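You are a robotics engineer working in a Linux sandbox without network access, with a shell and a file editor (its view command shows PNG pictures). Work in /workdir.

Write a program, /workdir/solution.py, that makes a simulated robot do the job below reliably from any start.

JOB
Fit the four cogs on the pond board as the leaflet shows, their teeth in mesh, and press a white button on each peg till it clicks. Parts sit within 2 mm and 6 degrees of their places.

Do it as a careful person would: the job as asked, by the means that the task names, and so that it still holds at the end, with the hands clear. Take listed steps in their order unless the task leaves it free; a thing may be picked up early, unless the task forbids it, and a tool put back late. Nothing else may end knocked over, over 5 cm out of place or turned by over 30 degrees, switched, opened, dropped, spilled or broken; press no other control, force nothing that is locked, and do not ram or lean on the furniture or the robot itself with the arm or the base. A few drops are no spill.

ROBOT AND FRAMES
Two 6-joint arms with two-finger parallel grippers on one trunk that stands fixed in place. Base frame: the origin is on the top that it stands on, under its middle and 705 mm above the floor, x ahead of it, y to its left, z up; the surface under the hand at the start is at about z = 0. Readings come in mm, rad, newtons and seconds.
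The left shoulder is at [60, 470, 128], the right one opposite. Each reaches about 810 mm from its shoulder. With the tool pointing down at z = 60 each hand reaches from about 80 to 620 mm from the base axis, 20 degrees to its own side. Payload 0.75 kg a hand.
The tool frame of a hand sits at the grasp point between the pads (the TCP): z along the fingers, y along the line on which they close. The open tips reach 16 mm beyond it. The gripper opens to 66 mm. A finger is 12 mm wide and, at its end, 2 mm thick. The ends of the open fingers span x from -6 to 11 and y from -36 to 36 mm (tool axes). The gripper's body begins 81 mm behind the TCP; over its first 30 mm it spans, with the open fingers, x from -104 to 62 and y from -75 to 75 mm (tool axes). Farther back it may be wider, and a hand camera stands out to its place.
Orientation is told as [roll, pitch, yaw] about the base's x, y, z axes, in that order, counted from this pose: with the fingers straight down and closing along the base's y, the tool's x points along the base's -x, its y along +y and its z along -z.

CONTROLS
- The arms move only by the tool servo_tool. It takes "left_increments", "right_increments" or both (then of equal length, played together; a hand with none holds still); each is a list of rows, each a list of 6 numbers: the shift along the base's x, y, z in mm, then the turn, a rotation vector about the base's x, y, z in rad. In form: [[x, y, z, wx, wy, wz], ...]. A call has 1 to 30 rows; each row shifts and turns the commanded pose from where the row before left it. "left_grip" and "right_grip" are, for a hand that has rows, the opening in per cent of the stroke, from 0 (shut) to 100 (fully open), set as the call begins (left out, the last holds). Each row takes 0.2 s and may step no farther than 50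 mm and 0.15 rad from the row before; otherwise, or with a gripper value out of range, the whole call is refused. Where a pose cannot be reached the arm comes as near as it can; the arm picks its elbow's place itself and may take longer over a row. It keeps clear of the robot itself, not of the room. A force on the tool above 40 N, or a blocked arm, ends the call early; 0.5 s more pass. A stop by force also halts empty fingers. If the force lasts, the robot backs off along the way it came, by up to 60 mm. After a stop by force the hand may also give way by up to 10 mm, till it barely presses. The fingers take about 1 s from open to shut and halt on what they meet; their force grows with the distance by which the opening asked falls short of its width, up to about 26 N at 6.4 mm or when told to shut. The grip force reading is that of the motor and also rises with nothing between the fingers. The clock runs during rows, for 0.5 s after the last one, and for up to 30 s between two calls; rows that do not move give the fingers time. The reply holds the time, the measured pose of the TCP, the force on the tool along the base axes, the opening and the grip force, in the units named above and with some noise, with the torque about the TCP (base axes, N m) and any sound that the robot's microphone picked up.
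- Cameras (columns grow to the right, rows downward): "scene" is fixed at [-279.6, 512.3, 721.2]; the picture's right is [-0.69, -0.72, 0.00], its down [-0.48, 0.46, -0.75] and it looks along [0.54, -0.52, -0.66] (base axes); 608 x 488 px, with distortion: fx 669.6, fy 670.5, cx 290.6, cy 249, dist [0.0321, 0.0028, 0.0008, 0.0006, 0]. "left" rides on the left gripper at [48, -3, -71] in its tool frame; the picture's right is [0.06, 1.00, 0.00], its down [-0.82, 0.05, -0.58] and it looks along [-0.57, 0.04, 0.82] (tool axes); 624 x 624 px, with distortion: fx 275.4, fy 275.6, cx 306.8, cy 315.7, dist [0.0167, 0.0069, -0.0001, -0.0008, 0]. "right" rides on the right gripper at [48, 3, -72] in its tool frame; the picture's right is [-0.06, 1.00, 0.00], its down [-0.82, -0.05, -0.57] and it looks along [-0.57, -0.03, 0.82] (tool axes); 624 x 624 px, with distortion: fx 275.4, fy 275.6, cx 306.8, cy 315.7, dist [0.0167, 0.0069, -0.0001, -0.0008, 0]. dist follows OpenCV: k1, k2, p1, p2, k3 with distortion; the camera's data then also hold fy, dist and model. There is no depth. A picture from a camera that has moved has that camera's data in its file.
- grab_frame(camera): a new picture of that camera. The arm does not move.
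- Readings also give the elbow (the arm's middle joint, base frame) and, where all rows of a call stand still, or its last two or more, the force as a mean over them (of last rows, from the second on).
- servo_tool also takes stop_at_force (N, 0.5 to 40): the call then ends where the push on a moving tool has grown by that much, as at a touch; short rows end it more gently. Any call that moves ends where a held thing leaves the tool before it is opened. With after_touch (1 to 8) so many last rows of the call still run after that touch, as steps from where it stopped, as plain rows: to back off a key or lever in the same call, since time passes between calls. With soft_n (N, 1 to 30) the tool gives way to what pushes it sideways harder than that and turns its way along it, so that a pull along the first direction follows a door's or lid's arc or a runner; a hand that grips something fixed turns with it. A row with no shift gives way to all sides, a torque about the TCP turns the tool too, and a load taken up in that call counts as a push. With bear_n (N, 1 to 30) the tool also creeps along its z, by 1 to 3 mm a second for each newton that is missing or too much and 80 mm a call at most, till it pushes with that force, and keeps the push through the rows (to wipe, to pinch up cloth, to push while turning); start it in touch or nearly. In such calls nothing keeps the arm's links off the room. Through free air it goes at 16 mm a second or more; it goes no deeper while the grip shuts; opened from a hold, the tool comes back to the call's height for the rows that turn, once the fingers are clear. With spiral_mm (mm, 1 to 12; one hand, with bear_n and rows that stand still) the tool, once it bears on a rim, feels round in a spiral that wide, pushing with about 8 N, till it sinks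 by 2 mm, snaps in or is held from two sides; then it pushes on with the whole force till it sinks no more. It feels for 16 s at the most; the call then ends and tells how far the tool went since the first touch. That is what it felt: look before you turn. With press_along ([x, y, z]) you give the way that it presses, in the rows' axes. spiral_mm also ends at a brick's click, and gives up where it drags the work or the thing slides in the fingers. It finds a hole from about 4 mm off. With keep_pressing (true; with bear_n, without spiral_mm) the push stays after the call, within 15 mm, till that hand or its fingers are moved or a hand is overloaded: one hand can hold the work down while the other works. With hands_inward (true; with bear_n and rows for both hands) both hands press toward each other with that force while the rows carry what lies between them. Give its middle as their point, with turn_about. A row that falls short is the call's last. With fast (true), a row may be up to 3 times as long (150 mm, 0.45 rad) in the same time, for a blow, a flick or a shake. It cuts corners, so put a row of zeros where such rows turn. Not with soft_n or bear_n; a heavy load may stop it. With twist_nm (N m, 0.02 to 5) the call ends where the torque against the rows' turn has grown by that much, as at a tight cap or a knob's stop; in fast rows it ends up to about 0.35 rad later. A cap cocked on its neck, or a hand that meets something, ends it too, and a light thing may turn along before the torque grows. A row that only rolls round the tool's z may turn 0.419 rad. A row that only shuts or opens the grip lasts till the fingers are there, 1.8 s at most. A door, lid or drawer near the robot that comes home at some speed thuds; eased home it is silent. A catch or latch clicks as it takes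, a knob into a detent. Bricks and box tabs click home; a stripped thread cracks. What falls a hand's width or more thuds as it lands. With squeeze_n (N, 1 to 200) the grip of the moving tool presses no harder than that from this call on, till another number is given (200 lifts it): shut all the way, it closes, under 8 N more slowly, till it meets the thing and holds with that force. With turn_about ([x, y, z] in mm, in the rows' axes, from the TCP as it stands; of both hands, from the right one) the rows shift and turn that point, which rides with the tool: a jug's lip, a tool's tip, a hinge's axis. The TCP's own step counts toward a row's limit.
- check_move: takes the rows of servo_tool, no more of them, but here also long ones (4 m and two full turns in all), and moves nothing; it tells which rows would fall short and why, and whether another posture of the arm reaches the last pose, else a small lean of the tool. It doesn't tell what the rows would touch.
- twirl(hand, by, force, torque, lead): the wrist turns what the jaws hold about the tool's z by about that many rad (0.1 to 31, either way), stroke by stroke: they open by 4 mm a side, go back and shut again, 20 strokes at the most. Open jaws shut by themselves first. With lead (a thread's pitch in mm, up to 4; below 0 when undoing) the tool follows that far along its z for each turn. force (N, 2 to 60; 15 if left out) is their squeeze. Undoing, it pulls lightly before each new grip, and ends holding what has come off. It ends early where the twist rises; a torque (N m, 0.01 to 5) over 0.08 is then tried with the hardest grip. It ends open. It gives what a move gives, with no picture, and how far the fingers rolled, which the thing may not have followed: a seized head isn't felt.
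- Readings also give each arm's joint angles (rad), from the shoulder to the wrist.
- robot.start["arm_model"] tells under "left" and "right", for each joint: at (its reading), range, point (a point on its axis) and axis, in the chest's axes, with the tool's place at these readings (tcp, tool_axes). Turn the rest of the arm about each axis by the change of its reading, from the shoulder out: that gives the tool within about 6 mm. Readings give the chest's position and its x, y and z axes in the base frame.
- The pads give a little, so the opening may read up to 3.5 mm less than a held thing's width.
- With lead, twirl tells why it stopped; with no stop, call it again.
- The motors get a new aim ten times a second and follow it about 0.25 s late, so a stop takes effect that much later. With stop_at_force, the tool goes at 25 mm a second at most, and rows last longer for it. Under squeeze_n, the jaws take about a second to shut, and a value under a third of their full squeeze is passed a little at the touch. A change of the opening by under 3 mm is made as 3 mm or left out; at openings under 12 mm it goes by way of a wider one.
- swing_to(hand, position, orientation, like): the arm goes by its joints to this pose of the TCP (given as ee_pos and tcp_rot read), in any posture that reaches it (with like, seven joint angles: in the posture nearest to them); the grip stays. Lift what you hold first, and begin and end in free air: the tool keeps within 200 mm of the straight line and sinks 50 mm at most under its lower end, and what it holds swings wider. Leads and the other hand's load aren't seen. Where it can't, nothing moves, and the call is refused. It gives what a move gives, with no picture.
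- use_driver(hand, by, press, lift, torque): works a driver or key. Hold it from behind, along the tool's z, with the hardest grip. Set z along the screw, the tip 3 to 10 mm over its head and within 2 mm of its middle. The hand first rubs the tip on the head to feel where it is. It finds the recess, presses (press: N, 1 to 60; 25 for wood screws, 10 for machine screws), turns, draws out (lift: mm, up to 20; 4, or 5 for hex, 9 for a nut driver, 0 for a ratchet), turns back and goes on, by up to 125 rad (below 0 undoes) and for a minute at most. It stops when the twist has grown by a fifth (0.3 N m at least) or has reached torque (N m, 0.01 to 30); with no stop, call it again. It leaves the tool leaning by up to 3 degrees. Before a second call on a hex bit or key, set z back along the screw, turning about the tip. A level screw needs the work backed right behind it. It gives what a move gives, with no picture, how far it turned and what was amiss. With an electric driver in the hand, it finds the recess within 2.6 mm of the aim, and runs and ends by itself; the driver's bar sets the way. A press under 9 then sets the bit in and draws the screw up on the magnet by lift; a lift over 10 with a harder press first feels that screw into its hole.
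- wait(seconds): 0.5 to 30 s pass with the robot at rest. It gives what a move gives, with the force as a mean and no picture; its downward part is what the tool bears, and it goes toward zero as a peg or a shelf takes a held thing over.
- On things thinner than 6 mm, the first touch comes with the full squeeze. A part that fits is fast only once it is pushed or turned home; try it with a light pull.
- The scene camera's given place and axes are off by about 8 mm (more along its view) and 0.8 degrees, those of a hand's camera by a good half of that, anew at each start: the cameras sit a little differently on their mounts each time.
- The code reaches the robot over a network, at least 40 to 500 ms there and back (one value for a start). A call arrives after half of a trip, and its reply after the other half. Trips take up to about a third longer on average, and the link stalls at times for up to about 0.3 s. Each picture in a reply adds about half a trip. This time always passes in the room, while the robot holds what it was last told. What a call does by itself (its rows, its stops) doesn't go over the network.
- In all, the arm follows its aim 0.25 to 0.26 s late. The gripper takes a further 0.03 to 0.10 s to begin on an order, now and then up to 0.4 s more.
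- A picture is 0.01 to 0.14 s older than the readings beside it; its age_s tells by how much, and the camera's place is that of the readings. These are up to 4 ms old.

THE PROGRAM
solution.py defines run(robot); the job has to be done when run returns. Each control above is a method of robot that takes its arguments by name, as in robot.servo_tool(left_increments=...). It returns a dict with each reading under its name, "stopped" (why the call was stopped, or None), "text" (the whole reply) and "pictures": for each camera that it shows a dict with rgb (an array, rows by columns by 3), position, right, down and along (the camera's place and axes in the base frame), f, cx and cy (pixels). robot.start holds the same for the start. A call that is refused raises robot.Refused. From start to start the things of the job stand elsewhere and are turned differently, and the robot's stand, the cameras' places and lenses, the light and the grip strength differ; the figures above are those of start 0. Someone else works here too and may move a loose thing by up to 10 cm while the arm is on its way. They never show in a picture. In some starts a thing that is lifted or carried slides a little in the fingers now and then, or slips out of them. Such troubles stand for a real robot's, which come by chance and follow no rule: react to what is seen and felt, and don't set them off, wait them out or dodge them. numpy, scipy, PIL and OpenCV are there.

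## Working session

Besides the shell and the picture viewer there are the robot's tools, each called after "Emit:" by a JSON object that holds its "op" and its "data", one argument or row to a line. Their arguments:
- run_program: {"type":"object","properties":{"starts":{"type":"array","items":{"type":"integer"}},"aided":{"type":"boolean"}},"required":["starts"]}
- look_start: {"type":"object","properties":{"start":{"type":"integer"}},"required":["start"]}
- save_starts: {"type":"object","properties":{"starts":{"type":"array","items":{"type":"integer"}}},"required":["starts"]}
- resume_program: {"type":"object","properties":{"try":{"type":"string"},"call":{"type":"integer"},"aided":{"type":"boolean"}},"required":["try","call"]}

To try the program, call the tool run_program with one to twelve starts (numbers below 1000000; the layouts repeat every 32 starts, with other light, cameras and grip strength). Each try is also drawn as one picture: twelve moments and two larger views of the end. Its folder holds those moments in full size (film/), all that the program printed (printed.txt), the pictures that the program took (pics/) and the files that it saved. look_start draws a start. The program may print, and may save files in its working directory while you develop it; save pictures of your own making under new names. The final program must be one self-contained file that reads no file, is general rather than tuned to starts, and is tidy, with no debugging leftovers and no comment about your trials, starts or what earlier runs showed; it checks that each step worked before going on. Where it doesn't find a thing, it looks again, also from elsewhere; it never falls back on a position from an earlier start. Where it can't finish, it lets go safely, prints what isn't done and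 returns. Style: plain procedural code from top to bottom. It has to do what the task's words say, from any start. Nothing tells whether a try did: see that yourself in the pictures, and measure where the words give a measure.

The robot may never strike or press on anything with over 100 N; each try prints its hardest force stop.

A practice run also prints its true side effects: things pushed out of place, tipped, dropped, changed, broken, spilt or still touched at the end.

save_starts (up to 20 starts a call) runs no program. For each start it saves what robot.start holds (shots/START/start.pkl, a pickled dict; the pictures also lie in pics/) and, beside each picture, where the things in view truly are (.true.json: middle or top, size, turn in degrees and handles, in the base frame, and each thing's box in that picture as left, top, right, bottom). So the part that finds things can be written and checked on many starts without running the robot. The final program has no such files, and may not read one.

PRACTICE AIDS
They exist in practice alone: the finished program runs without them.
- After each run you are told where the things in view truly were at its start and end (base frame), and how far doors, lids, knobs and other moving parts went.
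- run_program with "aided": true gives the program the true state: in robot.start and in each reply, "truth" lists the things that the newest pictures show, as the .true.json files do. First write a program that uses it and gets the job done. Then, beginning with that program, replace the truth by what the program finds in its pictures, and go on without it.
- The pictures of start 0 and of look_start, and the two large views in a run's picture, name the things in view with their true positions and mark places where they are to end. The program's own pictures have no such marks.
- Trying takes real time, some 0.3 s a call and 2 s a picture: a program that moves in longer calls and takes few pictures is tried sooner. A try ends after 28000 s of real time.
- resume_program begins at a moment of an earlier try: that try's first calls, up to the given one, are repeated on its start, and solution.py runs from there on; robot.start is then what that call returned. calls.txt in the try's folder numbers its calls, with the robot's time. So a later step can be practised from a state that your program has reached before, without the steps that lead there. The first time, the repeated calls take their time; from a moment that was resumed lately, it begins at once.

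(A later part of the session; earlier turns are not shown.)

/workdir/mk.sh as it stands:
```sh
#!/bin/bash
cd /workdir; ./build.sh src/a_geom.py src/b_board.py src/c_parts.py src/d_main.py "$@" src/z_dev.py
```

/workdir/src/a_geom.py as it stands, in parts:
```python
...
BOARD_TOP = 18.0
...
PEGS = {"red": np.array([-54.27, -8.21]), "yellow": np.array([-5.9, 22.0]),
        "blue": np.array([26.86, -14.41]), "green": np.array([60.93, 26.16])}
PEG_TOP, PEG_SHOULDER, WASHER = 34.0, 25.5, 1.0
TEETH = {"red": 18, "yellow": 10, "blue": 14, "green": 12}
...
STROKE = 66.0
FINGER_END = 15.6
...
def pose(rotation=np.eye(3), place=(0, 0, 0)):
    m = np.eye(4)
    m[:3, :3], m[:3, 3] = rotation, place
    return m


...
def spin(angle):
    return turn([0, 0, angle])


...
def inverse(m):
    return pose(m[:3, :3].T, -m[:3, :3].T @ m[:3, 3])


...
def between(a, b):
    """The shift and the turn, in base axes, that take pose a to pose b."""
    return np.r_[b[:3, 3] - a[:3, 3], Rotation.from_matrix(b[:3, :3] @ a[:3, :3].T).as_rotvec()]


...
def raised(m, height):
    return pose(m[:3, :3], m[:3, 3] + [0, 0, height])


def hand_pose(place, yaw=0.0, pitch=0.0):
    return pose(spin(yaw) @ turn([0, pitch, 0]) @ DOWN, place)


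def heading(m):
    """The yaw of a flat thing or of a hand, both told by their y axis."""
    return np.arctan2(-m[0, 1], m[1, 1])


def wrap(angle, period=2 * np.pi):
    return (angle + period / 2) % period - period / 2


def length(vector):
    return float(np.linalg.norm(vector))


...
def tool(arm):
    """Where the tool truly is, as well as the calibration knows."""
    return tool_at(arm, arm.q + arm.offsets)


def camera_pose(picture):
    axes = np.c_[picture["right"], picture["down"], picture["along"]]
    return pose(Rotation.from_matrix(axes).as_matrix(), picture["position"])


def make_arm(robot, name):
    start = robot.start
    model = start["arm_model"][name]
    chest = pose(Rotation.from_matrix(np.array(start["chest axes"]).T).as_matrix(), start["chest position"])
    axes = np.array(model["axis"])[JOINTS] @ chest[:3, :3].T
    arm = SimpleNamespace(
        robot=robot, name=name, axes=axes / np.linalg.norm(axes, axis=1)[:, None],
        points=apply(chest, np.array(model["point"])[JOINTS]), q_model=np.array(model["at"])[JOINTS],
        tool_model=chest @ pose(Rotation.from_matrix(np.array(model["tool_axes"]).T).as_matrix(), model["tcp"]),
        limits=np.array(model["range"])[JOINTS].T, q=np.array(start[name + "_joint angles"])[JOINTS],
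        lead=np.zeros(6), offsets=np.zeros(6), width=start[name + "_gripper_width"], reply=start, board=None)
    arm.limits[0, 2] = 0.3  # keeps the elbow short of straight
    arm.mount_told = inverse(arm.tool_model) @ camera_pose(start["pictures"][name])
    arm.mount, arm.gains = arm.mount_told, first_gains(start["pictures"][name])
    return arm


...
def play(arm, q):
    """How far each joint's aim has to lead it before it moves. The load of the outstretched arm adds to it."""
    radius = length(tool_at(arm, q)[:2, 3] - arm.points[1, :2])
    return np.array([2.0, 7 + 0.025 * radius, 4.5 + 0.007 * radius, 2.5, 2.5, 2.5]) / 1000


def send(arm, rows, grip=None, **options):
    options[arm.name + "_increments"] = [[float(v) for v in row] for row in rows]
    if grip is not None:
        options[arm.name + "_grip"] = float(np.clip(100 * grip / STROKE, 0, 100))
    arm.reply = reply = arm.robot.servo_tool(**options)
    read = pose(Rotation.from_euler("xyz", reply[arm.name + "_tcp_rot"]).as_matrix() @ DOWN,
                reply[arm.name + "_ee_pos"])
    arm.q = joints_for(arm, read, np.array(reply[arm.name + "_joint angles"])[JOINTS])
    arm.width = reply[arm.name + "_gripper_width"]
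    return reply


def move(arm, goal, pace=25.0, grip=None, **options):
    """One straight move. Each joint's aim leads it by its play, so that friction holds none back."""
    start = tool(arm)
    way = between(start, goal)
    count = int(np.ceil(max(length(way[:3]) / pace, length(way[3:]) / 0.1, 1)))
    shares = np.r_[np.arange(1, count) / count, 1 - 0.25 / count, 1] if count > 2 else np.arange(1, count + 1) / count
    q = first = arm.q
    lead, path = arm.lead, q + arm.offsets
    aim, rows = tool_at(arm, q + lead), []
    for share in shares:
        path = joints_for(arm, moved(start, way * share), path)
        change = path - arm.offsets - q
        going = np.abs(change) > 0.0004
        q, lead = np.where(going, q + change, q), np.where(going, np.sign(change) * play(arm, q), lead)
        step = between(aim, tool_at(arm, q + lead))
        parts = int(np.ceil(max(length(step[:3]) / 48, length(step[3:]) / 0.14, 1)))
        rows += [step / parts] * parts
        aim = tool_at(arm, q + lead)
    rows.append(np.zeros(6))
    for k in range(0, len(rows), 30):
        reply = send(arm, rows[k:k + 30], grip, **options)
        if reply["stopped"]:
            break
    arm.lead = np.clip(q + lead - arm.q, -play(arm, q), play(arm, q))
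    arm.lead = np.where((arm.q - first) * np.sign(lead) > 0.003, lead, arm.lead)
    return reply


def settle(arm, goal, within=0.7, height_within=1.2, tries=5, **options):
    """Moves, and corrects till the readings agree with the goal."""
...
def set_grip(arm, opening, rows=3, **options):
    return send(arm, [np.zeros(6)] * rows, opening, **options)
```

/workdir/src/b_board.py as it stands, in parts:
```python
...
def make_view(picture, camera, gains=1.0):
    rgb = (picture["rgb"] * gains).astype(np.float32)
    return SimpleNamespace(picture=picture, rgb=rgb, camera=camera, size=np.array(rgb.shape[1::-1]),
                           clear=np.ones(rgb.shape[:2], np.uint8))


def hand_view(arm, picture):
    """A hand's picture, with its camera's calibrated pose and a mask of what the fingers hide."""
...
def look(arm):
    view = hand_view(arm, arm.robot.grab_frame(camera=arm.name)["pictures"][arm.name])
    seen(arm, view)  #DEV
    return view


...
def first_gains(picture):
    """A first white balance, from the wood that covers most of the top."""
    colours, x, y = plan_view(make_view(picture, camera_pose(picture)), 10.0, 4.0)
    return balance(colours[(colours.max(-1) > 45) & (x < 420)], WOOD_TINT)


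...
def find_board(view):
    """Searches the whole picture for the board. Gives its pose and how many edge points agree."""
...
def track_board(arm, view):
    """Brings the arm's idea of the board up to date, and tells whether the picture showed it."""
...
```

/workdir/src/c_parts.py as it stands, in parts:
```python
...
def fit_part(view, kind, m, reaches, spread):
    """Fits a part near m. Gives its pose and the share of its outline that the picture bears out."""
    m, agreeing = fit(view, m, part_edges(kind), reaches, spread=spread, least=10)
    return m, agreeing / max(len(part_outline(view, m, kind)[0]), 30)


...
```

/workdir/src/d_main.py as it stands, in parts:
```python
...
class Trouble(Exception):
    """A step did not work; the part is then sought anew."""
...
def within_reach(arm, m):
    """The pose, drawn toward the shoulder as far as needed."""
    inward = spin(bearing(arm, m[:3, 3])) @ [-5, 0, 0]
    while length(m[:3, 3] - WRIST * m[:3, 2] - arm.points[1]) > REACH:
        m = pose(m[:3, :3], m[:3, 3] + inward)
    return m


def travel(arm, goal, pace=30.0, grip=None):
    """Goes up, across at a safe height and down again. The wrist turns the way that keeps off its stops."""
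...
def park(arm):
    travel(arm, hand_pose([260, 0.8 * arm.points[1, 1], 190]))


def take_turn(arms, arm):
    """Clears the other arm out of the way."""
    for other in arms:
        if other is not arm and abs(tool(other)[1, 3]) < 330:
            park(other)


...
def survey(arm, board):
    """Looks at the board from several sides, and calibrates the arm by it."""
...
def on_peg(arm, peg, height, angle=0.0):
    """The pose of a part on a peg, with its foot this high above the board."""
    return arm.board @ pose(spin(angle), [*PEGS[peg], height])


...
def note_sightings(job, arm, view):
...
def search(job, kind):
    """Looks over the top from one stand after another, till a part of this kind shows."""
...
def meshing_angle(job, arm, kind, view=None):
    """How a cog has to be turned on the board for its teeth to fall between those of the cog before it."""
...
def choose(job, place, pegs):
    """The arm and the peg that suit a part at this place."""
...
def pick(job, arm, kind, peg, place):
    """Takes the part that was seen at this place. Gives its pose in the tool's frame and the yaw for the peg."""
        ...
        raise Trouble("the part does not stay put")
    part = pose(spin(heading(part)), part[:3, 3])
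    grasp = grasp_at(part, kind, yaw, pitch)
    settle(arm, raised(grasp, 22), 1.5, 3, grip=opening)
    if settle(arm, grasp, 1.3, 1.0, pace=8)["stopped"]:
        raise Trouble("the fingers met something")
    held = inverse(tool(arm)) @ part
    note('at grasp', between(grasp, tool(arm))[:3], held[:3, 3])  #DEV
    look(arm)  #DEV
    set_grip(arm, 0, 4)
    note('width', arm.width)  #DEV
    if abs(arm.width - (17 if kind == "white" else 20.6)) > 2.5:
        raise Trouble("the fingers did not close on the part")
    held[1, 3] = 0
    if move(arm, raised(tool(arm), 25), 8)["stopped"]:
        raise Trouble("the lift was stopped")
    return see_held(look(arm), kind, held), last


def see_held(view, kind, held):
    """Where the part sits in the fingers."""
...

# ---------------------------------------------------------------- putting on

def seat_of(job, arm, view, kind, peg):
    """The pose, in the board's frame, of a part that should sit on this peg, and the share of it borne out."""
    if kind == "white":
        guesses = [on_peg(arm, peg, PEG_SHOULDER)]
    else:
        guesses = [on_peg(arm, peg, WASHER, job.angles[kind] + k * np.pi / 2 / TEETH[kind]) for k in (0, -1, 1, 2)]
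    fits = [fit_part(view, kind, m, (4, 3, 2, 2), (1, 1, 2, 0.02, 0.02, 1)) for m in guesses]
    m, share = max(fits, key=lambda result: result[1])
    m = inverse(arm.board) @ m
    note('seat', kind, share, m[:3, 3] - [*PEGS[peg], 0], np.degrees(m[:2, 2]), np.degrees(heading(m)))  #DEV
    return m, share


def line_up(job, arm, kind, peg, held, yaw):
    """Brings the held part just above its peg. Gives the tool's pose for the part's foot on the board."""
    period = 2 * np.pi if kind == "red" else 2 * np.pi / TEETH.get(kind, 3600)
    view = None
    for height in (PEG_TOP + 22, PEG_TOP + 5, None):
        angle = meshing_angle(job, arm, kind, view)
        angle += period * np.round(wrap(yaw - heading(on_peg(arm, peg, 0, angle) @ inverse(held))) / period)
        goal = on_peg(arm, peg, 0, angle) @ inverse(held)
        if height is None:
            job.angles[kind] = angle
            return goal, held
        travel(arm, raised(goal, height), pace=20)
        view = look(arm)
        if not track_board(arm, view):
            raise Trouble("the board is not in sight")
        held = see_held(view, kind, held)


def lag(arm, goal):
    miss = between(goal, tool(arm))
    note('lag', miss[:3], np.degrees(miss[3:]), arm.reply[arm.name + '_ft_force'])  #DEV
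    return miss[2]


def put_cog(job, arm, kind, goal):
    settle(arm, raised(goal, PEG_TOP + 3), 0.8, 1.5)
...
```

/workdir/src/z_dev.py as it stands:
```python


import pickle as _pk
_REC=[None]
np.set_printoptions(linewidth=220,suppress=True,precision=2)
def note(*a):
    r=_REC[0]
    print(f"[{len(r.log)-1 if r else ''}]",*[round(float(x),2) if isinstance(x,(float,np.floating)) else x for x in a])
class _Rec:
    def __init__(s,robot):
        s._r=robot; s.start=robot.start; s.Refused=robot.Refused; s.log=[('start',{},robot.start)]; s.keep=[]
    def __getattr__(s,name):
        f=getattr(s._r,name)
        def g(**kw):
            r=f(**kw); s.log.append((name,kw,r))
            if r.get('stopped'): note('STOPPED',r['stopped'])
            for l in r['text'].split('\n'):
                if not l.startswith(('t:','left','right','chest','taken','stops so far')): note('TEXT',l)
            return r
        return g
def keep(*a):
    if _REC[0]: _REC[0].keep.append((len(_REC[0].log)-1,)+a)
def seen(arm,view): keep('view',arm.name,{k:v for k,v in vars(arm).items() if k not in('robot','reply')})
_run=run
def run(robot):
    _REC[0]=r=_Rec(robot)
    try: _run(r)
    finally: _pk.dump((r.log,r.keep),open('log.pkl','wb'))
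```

```bash
cd /workdir && cat > dev/k14.py <<'E'
import sys,pickle; sys.path[:0]=['.','dev']
import numpy as np
np.set_printoptions(precision=1,suppress=True,linewidth=200)
log,kp=pickle.load(open(sys.argv[1]+'/log.pkl','rb'))
lo,hi=int(sys.argv[2]),int(sys.argv[3])
cmd={h:np.array(log[0][2][h+'_ee_pos'],float) for h in('left','right')}
for i,(n,k,r) in enumerate(log):
    if n!='servo_tool': continue
    for h in cmd:
        if h+'_increments' in k:
            rows=np.array(k[h+'_increments']); cmd[h]=cmd[h]+rows[:,:3].sum(0)
            if r['stopped']: cmd[h]=np.array(r[h+'_ee_pos'],float)
            if lo<=i<=hi: print(i,h,len(rows),'step',rows[:,:3].sum(0),'meas',np.array(r[h+'_ee_pos']),'cmd-meas',cmd[h]-r[h+'_ee_pos'],'F',r[h+'_ft_force'],'w',r[h+'_gripper_width'],r.get('heard') or '')
E
python dev/k14.py runs/009_start1 94 116; echo; python dev/k14.py runs/009_start1 138 156; echo;  python dev/k14.py runs/009_start1 220 246; echo; python dev/k14.py runs/009_start1 304 326;echo; python dev/k14.py runs/009_start1 346 372
```

```text
94 right 12 step [ 57.9 182.8 -16.4] meas [315.3  47.8  99.1] cmd-meas [-2.   3.4 -4.1] F [-6.2, -15.4, -2.4] w 20.8 
95 right 2 step [-1.2 -0.3 21.6] meas [313.7  49.   99.2] cmd-meas [-1.5  1.9 17.4] F [5.0, 8.2, -1.0] w 20.8 
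97 right 2 step [ -1.8   0.1 -14.6] meas [312.   48.3  85.3] cmd-meas [-1.6  2.7 16.7] F [7.5, 16.1, 0.5] w 20.8 
99 right 2 step [  3.2   1.4 -21.8] meas [311.4  49.4  84.6] cmd-meas [ 2.1  3.  -4.4] F [-6.7, -14.1, -1.9] w 20.8 
100 right 2 step [ 2.1 -1.9 -1.9] meas [313.6  49.5  83. ] cmd-meas [ 2.   1.  -4.7] F [-3.0, -4.5, 0.4] w 20.8 
101 right 2 step [-1.3 -0.4 -0.3] meas [313.3  48.3  81.8] cmd-meas [ 1.   1.8 -3.8] F [-6.3, -14.9, -1.8] w 20.8 
102 right 3 step [-0.6 -0.  12.2] meas [312.1  46.6  74.6] cmd-meas [ 1.6  3.5 15.6] F [8.2, 16.7, 0.0] w 20.8 
104 right 5 step [ -0.9   0.2 -33.9] meas [312.3  48.4  65.8] cmd-meas [ 0.5  1.9 -9.5] F [0.2, 3.8, 4.4] w 20.8 
106 right 5 step [ 2.  -0.6 -9.1] meas [312.5  48.5  54.9] cmd-meas [ 2.2  1.2 -7.6] F [1.6, 3.4, 3.5] w 20.8 
108 right 3 step [ 0.4  0.1 -5.1] meas [312.6  48.5  51.3] cmd-meas [ 2.6  1.3 -9.1] F [-1.9, -1.2, 3.4] w 20.8 
110 right 3 step [ 0.3  0.1 -5.5] meas [312.9  48.7  47.1] cmd-meas [  2.6   1.1 -10.5] F [1.1, 3.7, 10.1] w 20.8 
112 right 2 step [0. 0. 0.] meas [312.9  48.7  47.1] cmd-meas [  2.6   1.1 -10.5] F [0.2, 2.3, 10.5] w 20.8 
113 right 3 step [0. 0. 0.] meas [312.9  48.7  47.1] cmd-meas [  2.6   1.1 -10.5] F [0.6, 0.9, 1.0] w 33.8 
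114 right 5 step [ 2.1  5.4 65. ] meas [315.7  51.   80. ] cmd-meas [ 1.8  4.2 21.7] F [-0.2, 0.0, -4.5] w 33.8 
115 right 3 step [0. 0. 0.] meas [316.1  51.8  84.4] cmd-meas [ 1.4  3.4 17.3] F [6.7, 15.1, 1.2] w 65.8 

138 right 2 step [  1.   -1.5 -17.7] meas [277.3  15.9  81.9] cmd-meas [-0.3  2.6 14.6] F [6.5, 14.5, 1.3] w 20.8 
140 right 2 step [  2.    3.  -17.5] meas [277.   18.5  83.1] cmd-meas [ 2.   3.  -4.1] F [-4.9, -9.7, -1.8] w 20.8 
141 right 2 step [ 2.5 -0.9 -1.9] meas [279.   17.8  80.1] cmd-meas [ 2.4  2.8 -3.1] F [-4.7, -12.9, -2.6] w 20.8 
142 right 3 step [ -3.7  -1.9 -11.7] meas [278.2  16.7  70.4] cmd-meas [-0.5  2.  -5.1] F [2.6, 6.0, 3.7] w 20.8 
144 right 3 step [ 0.8  0.9 -6.7] meas [277.8  17.6  66.3] cmd-meas [ 0.8  1.9 -7.7] F [1.4, 2.3, 2.3] w 20.8 
146 right 5 step [  0.6   0.1 -11.1] meas [277.7  18.2  54.7] cmd-meas [ 1.5  1.4 -7.2] F [1.1, 3.0, 3.0] w 20.8 
148 right 3 step [ 1.2 -0.6 -6.5] meas [278.   17.3  47.2] cmd-meas [ 2.4  1.6 -6.2] F [0.9, 4.4, 3.0] w 20.8 
150 right 2 step [0.2 4.6 1.8] meas [278.   18.1  46.3] cmd-meas [ 2.7  5.4 -3.5] F [-6.5, -14.9, -0.5] w 20.8 
152 right 2 step [0. 0. 0.] meas [278.   18.1  46.3] cmd-meas [ 2.7  5.4 -3.5] F [-5.6, -13.7, -1.0] w 20.8 
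153 right 3 step [0. 0. 0.] meas [278.1  18.   46.2] cmd-meas [ 2.6  5.5 -3.4] F [2.1, 3.8, 1.1] w 33.8 
154 right 5 step [ 1.   2.2 56.8] meas [279.9  21.4  82.7] cmd-meas [ 1.8  4.3 16.9] F [2.0, 5.2, -3.1] w 33.8 
155 right 3 step [0. 0. 0.] meas [280.3  21.4  85.1] cmd-meas [ 1.4  4.3 14.5] F [3.0, 6.1, -1.5] w 65.8 

220 left 2 step [ -0.    1.6 -17.9] meas [287.3 103.6  73.8] cmd-meas [ 2.2 -3.1 -5.2] F [1.0, -2.9, 3.8] w 17.0 
222 left 2 step [ 2.9 -7.8  1.2] meas [289.6  99.6  70.1] cmd-meas [ 2.8 -6.9 -0.3] F [-6.6, 11.4, 0.5] w 17.0 
223 left 2 step [-1.9  3.4 12.4] meas [288.6  99.7  70.3] cmd-meas [ 1.9 -3.6 11.9] F [6.0, -11.9, -0.6] w 17.0 
224 left 2 step [-0.9  1.3  0.7] meas [289.  101.1  70.1] cmd-meas [ 0.5 -3.7 12.8] F [5.3, -7.3, -2.3] w 17.0 
225 left 2 step [ 0.9 -5.   4.8] meas [287.1  99.7  71.3] cmd-meas [ 3.3 -7.4 16.4] F [-0.2, 1.4, -5.4] w 17.0 
226 left 2 step [  3.1   2.8 -15.5] meas [288.8  99.3  71.8] cmd-meas [ 4.7 -4.1  0.4] F [-4.0, 4.6, 0.9] w 17.0 
227 left 2 step [-4.2  5.2 -4.6] meas [288.  100.6  70.6] cmd-meas [ 1.3 -0.2 -3. ] F [1.1, -3.0, 2.7] w 17.0 
228 left 2 step [ 2.9 -4.4  4.4] meas [287.5 100.3  70.9] cmd-meas [ 4.7 -4.3  1.1] F [-5.6, 8.1, -2.7] w 17.0 
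229 left 2 step [ 0.8  1.9 11.2] meas [288.6 101.3  71.3] cmd-meas [ 4.4 -3.4 12. ] F [1.8, -2.8, -3.4] w 17.0 
230 left 3 step [ -2.8  -0.1 -19.6] meas [289.5  99.4  70.2] cmd-meas [ 0.7 -1.6 -6.6] F [0.9, -0.1, 9.5] w 17.0 
232 left 5 step [-1.8  0.7 -6.1] meas [290.5  98.8  67.9] cmd-meas [ -2.1  -0.3 -10.4] F [4.4, -4.9, 14.1] w 17.0 
234 left 5 step [-1.4  3.2 -6.6] meas [289.5 100.3  63.7] cmd-meas [ -2.5   1.4 -12.8] F [1.7, -0.2, 12.2] w 17.0 
236 left 5 step [-1.3 -1.1 -6.7] meas [289.4 100.5  61.6] cmd-meas [ -3.7   0.1 -17.3] F [3.5, 0.3, 18.1] w 17.0 
238 left 5 step [-1.8 -0.3 -8.5] meas [288.9 100.6  57.8] cmd-meas [ -5.   -0.3 -22. ] F [1.9, 1.9, 32.3] w 16.8 
240 left 5 step [-0.8 -0.1 -8.7] meas [288.6 100.4  57.9] cmd-meas [0. 0. 0.] F [-2.4, 2.1, 3.3] w 16.8 
242 left 2 step [0. 0. 0.] meas [288.7 100.4  58.3] cmd-meas [-0.1  0.  -0.4] F [-2.6, 2.1, 1.0] w 16.8 
243 left 3 step [0. 0. 0.] meas [289.9 100.3  58.2] cmd-meas [-1.3  0.1 -0.3] F [2.0, -4.2, 1.2] w 33.8 
244 left 5 step [ 3.  -4.9 54.6] meas [290.4  97.6  98. ] cmd-meas [ 1.2 -2.1 14.5] F [-0.3, 1.5, -5.5] w 33.8 
245 left 3 step [0. 0. 0.] meas [290.3  98.   98.4] cmd-meas [ 1.3 -2.5 14.1] F [0.7, -1.4, 1.5] w 65.8 

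304 right 2 step [  0.6  -1.5 -36.3] meas [317.8 -18.5  77.4] cmd-meas [ 1.   0.3 -9.2] F [1.5, 2.3, 3.0] w 16.8 
306 right 2 step [-1.6  2.2 -4.8] meas [317.7 -17.7  72. ] cmd-meas [-0.5  1.7 -8.6] F [0.2, -0.3, 2.3] w 16.8 
307 right 2 step [2.6 3.1 5.3] meas [318.2 -15.4  73.6] cmd-meas [ 1.6  2.5 -4.9] F [-6.1, -9.9, -1.9] w 16.8 
308 right 2 step [ 0.  -3.1 15.1] meas [318.6 -15.9  72.9] cmd-meas [ 1.3 -0.1 10.9] F [6.7, 11.7, -0.1] w 16.8 
309 right 2 step [-1.8 -0.6 -0.3] meas [317.8 -17.3  72.1] cmd-meas [ 0.3  0.7 11.4] F [7.4, 11.5, 0.2] w 16.8 
310 right 3 step [ -2.2  -1.3 -24.3] meas [316.9 -17.8  69.4] cmd-meas [ -1.1  -0.1 -10.2] F [3.5, 5.8, 8.3] w 16.8 
312 right 3 step [ 1.3  0.4 -3.8] meas [317.2 -17.5  65.1] cmd-meas [-0.1 -0.1 -9.7] F [3.0, 3.0, 4.5] w 16.8 
314 right 2 step [3.6 3.8 2.2] meas [317.4 -16.9  64.2] cmd-meas [ 3.4  3.1 -6.6] F [-8.7, -14.6, 0.2] w 16.8 
316 right 3 step [ -1.9  -4.2 -10.3] meas [317.6 -16.6  63.4] cmd-meas [  1.2  -1.4 -16.1] F [0.3, 1.6, 16.2] w 16.8 
318 right 5 step [-0.1 -0.6 -8.8] meas [318.3 -16.9  59.2] cmd-meas [  0.5  -1.7 -20.7] F [1.4, 4.8, 17.9] w 16.5 snap
320 right 5 step [ 1.2  2.7 -4. ] meas [318.2 -16.9  59.2] cmd-meas [  1.7   0.9 -24.6] F [-4.9, -7.7, 18.4] w 16.5 
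322 right 2 step [0. 0. 0.] meas [318.3 -16.9  59.2] cmd-meas [  1.6   0.9 -24.6] F [-6.4, -8.3, 18.5] w 16.5 
323 right 3 step [0. 0. 0.] meas [318.2 -16.8  59.3] cmd-meas [  1.7   0.8 -24.7] F [2.2, 2.5, 1.3] w 33.8 
324 right 5 step [ 0.9  1.6 56. ] meas [317.3 -17.4  75.9] cmd-meas [ 3.6  3.1 14.6] F [0.1, 0.4, -4.6] w 33.8 
325 right 3 step [0. 0. 0.] meas [317.7 -17.2  76.7] cmd-meas [ 3.2  2.9 13.8] F [1.1, 1.4, -3.7] w 65.8 

347 left 2 step [ 1.5 -6.5 -1.9] meas [280.7  19.5  68.6] cmd-meas [ 0.2 -2.7 -3.8] F [-4.9, 11.9, 2.0] w 17.0 
348 left 2 step [ 0.4  4.1 16.1] meas [281.2  20.   68.2] cmd-meas [ 0.1  0.9 12.7] F [6.3, -13.6, 0.1] w 17.0 
349 left 2 step [ 2.  -3.1  5.6] meas [282.3  20.9  69.1] cmd-meas [ 1.  -3.  17.4] F [-1.6, 1.4, -5.7] w 17.0 
350 left 2 step [-3.1  2.  -4. ] meas [280.7  19.8  68. ] cmd-meas [-0.4  0.  14.4] F [6.4, -14.3, 0.7] w 17.0 
351 left 2 step [ 3.3 -1.6  6. ] meas [282.6  19.9  71.7] cmd-meas [ 1.  -1.7 16.7] F [-2.4, 2.7, -5.0] w 17.0 
352 left 2 step [-3.6  3.1 -7.1] meas [283.3  20.6  69.7] cmd-meas [-3.3  0.8 11.6] F [4.9, -8.9, -1.1] w 17.0 
353 left 2 step [ -4.2   2.7 -19.3] meas [281.   22.   68.2] cmd-meas [-5.2  2.  -6.2] F [-1.1, 1.4, 1.4] w 17.0 
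354 left 2 step [ 4.4 -5.6  5.6] meas [281.3  20.1  68.7] cmd-meas [-1.1 -1.7 -1.1] F [-2.1, 5.1, -0.2] w 17.0 
355 left 3 step [-2.4  4.4 -7.8] meas [281.4  21.4  66.2] cmd-meas [-3.5  1.4 -6.4] F [2.6, -5.7, 4.3] w 17.0 
357 left 3 step [ 0.4 -0.4 -3.8] meas [281.1  21.   63.7] cmd-meas [-2.8  1.4 -7.7] F [2.0, -4.1, 4.5] w 17.0 
359 left 3 step [ 0.3 -0.2 -4.3] meas [281.4  21.2  61.3] cmd-meas [-2.8  1.  -9.6] F [0.5, -1.9, 9.9] w 17.0 snap
361 left 3 step [-0.2 -0.5 -5.9] meas [281.5  21.1  61.1] cmd-meas [ -3.1   0.6 -15.3] F [1.7, -2.1, 17.5] w 17.0 
363 left 6 step [-0.2 -0.2 -9.7] meas [282.9  20.5  57.2] cmd-meas [ -4.7   1.1 -21.1] F [-1.7, 6.3, 16.7] w 17.0 
365 left 6 step [-0.9  0.7 -9.7] meas [283.1  20.5  57.2] cmd-meas [ -5.9   1.8 -30.8] F [-1.7, 7.6, 29.6] w 16.8 
367 left 2 step [0. 0. 0.] meas [283.1  20.5  57.2] cmd-meas [ -5.9   1.8 -30.8] F [-2.7, 7.5, 30.0] w 16.8 
368 left 3 step [0. 0. 0.] meas [278.5  13.9  57.9] cmd-meas [ -1.3   8.4 -31.5] F [-4.2, 5.4, 23.3] w 33.5 
369 left 5 step [ 2.4 -5.1 59.4] meas [279.4  18.7  72.9] cmd-meas [ 0.2 -1.5 12.9] F [-2.5, 5.5, -4.0] w 33.8 
370 left 3 step [0. 0. 0.] meas [279.6  18.6  73.2] cmd-meas [ 0.  -1.4 12.6] F [-0.2, -0.2, 0.6] w 65.8 
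372 left 3 step [-0.3  0.6 32.5] meas [279.7  19.   99.1] cmd-meas [-0.4 -1.3 19.2] F [-1.3, 1.7, -5.8] w 65.8 
```

```bash
cd /workdir && python - <<'E'
import re
a=open('src/a_geom.py').read()
a=a.replace('''        lead=np.zeros(6), offsets=np.zeros(6), width=start[name + "_gripper_width"], reply=start, board=None)''',
'''        lead=np.zeros(6), offsets=np.zeros(6), width=start[name + "_gripper_width"], reply=start, board=None,
        taken_at=None, clicked=False)''')
a=a.replace('''    arm.width = reply[arm.name + "_gripper_width"]
    return reply
''','''    arm.width = reply[arm.name + "_gripper_width"]
    listen(arm, reply)
    return reply
''')
a=a.replace('''def send(arm, rows, grip=None, **options):''','''def listen(arm, reply):
    arm.clicked |= "snap" in str(reply.get("heard"))


def send(arm, rows, grip=None, **options):''')
a=a.replace('''def move(arm, goal, pace=25.0, grip=None, **options):
    """One straight move. Each joint's aim leads it by its play, so that friction holds none back."""''','''def move(arm, goal, pace=25.0, grip=None, touching=False, **options):
    """One straight move. Each joint's aim leads it by its play, so that friction holds none back.

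    What a free move falls short by is put down to sag, and the next one makes up for it. What a touching
    move falls short by is not, so that the push does not build up."""''')
a=a.replace('''    arm.lead = np.clip(q + lead - arm.q, -play(arm, q), play(arm, q))
    arm.lead = np.where((arm.q - first) * np.sign(lead) > 0.003, lead, arm.lead)
    return reply''','''    arm.lead = q + lead - arm.q
    if reply["stopped"]:
        arm.lead = np.zeros(6)
    elif not touching:
        arm.lead = np.where((arm.q - first) * np.sign(lead) > 0.003, lead,
                            np.clip(arm.lead, -play(arm, q), play(arm, q)))
    return reply''')
open('src/a_geom.py','w').write(a)
b=open('src/b_board.py').read()
b=b.replace('''    view = hand_view(arm, arm.robot.grab_frame(camera=arm.name)["pictures"][arm.name])
''','''    reply = arm.robot.grab_frame(camera=arm.name)
    listen(arm, reply)
    view = hand_view(arm, reply["pictures"][arm.name])
''')
open('src/b_board.py','w').write(b)
d=open('src/d_main.py').read()
i=d.index('# ---------------------------------------------------------------- putting on')
d=d[:i]+'''# ---------------------------------------------------------------- putting on

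def seat_of(job, arm, view, kind, peg):
    """The pose, in the board's frame, of a part that should sit on this peg, and the share of it borne out."""
    if kind == "white":
        guesses = [on_peg(arm, peg, height) for height in (PEG_SHOULDER + 2, PEG_TOP - 3, PEG_TOP)]
        spread = (0.5, 0.5, 3, 0.02, 0.02, 0.02)
    else:
        guesses = [on_peg(arm, peg, WASHER, job.angles[kind] + k * np.pi / 2 / TEETH[kind]) for k in (0, -1, 1, 2)]
        spread = (1, 1, 2, 0.02, 0.02, 1)
    m, share = max((fit_part(view, kind, m, (4, 3, 2, 2), spread) for m in guesses), key=lambda result: result[1])
    m = inverse(arm.board) @ m
    note('seat', kind, share, m[:3, 3] - [*PEGS[peg], 0], np.degrees(m[:2, 2]), np.degrees(heading(m)))  #DEV
    return m, share


def is_on_peg(job, arm, view, kind, peg):
    m, share = seat_of(job, arm, view, kind, peg)
    deep = m[2, 3] < (PEG_TOP - 2.5 if kind == "white" else WASHER + 4.5)
    if share < 0.4 or length(m[:2, 3] - PEGS[peg]) > 2.5 or not deep:
        return False
    job.angles[kind] = heading(m)
    return True


def look_at_board(arm):
    view = look(arm)
    if not track_board(arm, view):
        raise Trouble("the board is not in sight")
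    return view


def line_up(job, arm, kind, peg, held, yaw, heights):
    """Brings the held part above its peg, and looks at both from each height.

    Gives the part's pose if its foot stood on the board, and its pose in the tool's frame."""
    period = 2 * np.pi if kind == "red" else 2 * np.pi / TEETH.get(kind, 3600)
    view = None
    for height in [*heights, None]:
        angle = meshing_angle(job, arm, kind, view)
        angle += period * np.round(wrap(yaw - heading(on_peg(arm, peg, 0, angle) @ inverse(held))) / period)
        job.angles[kind], seat = angle, on_peg(arm, peg, 0, angle)
        if height is None:
            return seat, held
        travel(arm, raised(seat, height) @ inverse(held), pace=20)
        view = look_at_board(arm)
        held = see_held(view, kind, held)


def lower(arm, seat, held, height, jiggle=(0, 0, 0)):
    """Lowers the held part's foot to this height above the board. Gives the height that it got to."""
    goal = raised(seat, height) @ pose(spin(jiggle[2]), [*jiggle[:2], 0]) @ inverse(held)
    if move(arm, goal, 4, touching=True)["stopped"]:
        raise Trouble("the part was stopped on its way down")
    miss = between(goal, tool(arm))  #DEV
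    note('lag', height, miss[:3], np.degrees(miss[3:]), arm.reply[arm.name + '_ft_force'])  #DEV
    return (tool(arm) @ held)[2, 3] - BOARD_TOP


def put_cog(arm, seat, held):
    """Lowers a cog past the peg's tip, its shoulder and the other cog's teeth, and jiggles it where it catches."""
    settle(arm, raised(seat, PEG_TOP + 3) @ inverse(held), 0.9, 2)
    jiggles = [(0, 0, 0), (0, 0, 0), (1.5, 0, 0.07), (-1.5, 0, -0.07), (0, 1.5, 0.14), (0, -1.5, -0.14)]
    for height, past in ((PEG_TOP - 8, PEG_TOP - 3.5), (PEG_SHOULDER - 11, PEG_SHOULDER - 4), (WASHER - 2, WASHER + 4)):
        if not any(lower(arm, seat, held, height, jiggle) < past for jiggle in jiggles):
            return False
    return True


def put_button(job, arm, peg, seat, held):
    """Slips a button over the peg's tip, with a push too light to shift it in the fingers."""
    settle(arm, raised(seat, PEG_TOP + 2.5) @ inverse(held), 0.7, 1.5, 6)
    for height in (PEG_TOP - 5, PEG_TOP - 7.5):
        lower(arm, seat, held, height)
        if arm.clicked or is_on_peg(job, arm, look_at_board(arm), "white", peg):
            return True
    return False


def release(arm):
    """Takes the push off, opens the fingers and lifts them clear."""
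    move(arm, raised(tool(arm), 0.4))
    set_grip(arm, 34)
    arm.taken_at = None
    move(arm, raised(tool(arm), 35), 12)
    set_grip(arm, STROKE)


def press_button(arm, peg, slant):
    """Presses on the button's top with the shut fingers' ends, harder and harder, till it clicks."""
    tips = [min(5 + 14 * length(slant[:2, 2]), 9.5), 0, FINGER_END]
    goal = pose(slant, on_peg(arm, peg, PEG_SHOULDER + 20)[:3, 3] - slant @ tips)
    travel(arm, raised(goal, 12), grip=0)
    set_grip(arm, 0)
    settle(arm, raised(goal, 6), 1.0, 2.0)
    move(arm, goal, 3)
    note('press', between(goal, tool(arm))[:3], arm.reply[arm.name + '_ft_force'])  #DEV
    look(arm)  #DEV
    depth = 0
    while not arm.clicked and depth < 45 and arm.reply[arm.name + "_ft_force"][2] < 33:
        if send(arm, [[0, 0, -1.5, 0, 0, 0]] * 2)["stopped"]:
            depth = 0
            break
        depth += 3
        note('press', depth, between(goal, tool(arm))[:3], arm.reply[arm.name + '_ft_force'])  #DEV
    look(arm)  #DEV
    send(arm, [[0, 0, depth / 3, 0, 0, 0]] * 3)
    move(arm, raised(goal, 25), 12)
    set_grip(arm, STROKE)


def fit_one(job, kind, pegs):
    """Takes a part of this kind and puts it on one of these pegs. Gives the peg."""
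    if not any(s.kind == kind for s in job.sightings):
        search(job, kind)
    sightings = [s for s in job.sightings if s.kind == kind]
    if not sightings:
        raise Trouble("the part was not found")
    sighting = max(sightings, key=lambda s: s.score)
    job.sightings = [s for s in job.sightings if s is not sighting]
    arm, peg = choose(job, sighting.place, pegs)
    note('=====', kind, arm.name, peg, sighting.score, sighting.place)  #DEV
    take_turn(job.arms, arm)
    job.arm, arm.clicked = arm, False
    held, yaw = pick(job, arm, kind, peg, sighting.place)
    for heights in [(PEG_TOP + 22, PEG_TOP + 5)] + [(PEG_TOP + 6,)] * 4:
        seat, held = line_up(job, arm, kind, peg, held, yaw, heights)
        if put_button(job, arm, peg, seat, held) if kind == "white" else put_cog(arm, seat, held):
            break
    else:
        raise Trouble("the part does not go onto its peg")
    release(arm)
    if not is_on_peg(job, arm, look_at_board(arm), kind, peg):
        raise Trouble("the part does not sit on its peg")
    if kind == "white":
        for _ in range(3):
            if not arm.clicked:
                press_button(arm, peg, tool(arm)[:3, :3])
                is_on_peg(job, arm, look_at_board(arm), kind, peg)
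    return peg


def let_go(job):
    """Puts back what the hand still holds, lifts the open hand clear, and notes where to look for the part."""
    arm = job.arm
    if arm.taken_at is not None and arm.width > 10:
        travel(arm, raised(arm.taken_at, 25))
        move(arm, raised(arm.taken_at, 1), 8)
    if arm.width < STROKE - 5:
        release(arm)
    travel(arm, within_reach(arm, hand_pose([*tool(arm)[:2, 3], 150], heading(tool(arm)))))
    note_sightings(job, arm, look(arm))


def persist(job, kind, pegs):
    for _ in range(6):
        try:
            return fit_one(job, kind, pegs)
        except Trouble as trouble:
            print(f"The {kind} part: {trouble}.")
            let_go(job)
    raise Trouble(f"the {kind} part could not be fitted")


def run(robot):
    job = SimpleNamespace(arms=[make_arm(robot, "left"), make_arm(robot, "right")], sightings=[], done=[], angles={})
    picture = robot.start["pictures"]["scene"]
    board, _ = find_board(make_view(picture, camera_pose(picture), first_gains(picture)))
    for arm in job.arms[::-1]:
        take_turn(job.arms, arm)
        job.arm = arm
        for view in survey(arm, board):
            note_sightings(job, arm, view)
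        travel(arm, hand_pose([320, 0.5 * arm.points[1, 1], 170]))
        note_sightings(job, arm, look(arm))
    note([(s.kind, round(s.score, 2), s.place.round().tolist()) for s in job.sightings])  #DEV
    for kind in PEGS:
        persist(job, kind, [kind])
        job.done.append(kind)
    pegs = list(PEGS)
    while pegs:
        pegs.remove(persist(job, "white", pegs))
    park(job.arm)
'''
d=d.replace('''    look(arm)  #DEV
    set_grip(arm, 0, 4)
''','''    set_grip(arm, 0, 4)
''')
d=d.replace('''    held[1, 3] = 0
''','''    held[1, 3], arm.taken_at = 0, tool(arm)
''')
open('src/d_main.py','w').write(d)
E
./mk.sh && python -c "import solution"
```

```text
(no output)
```

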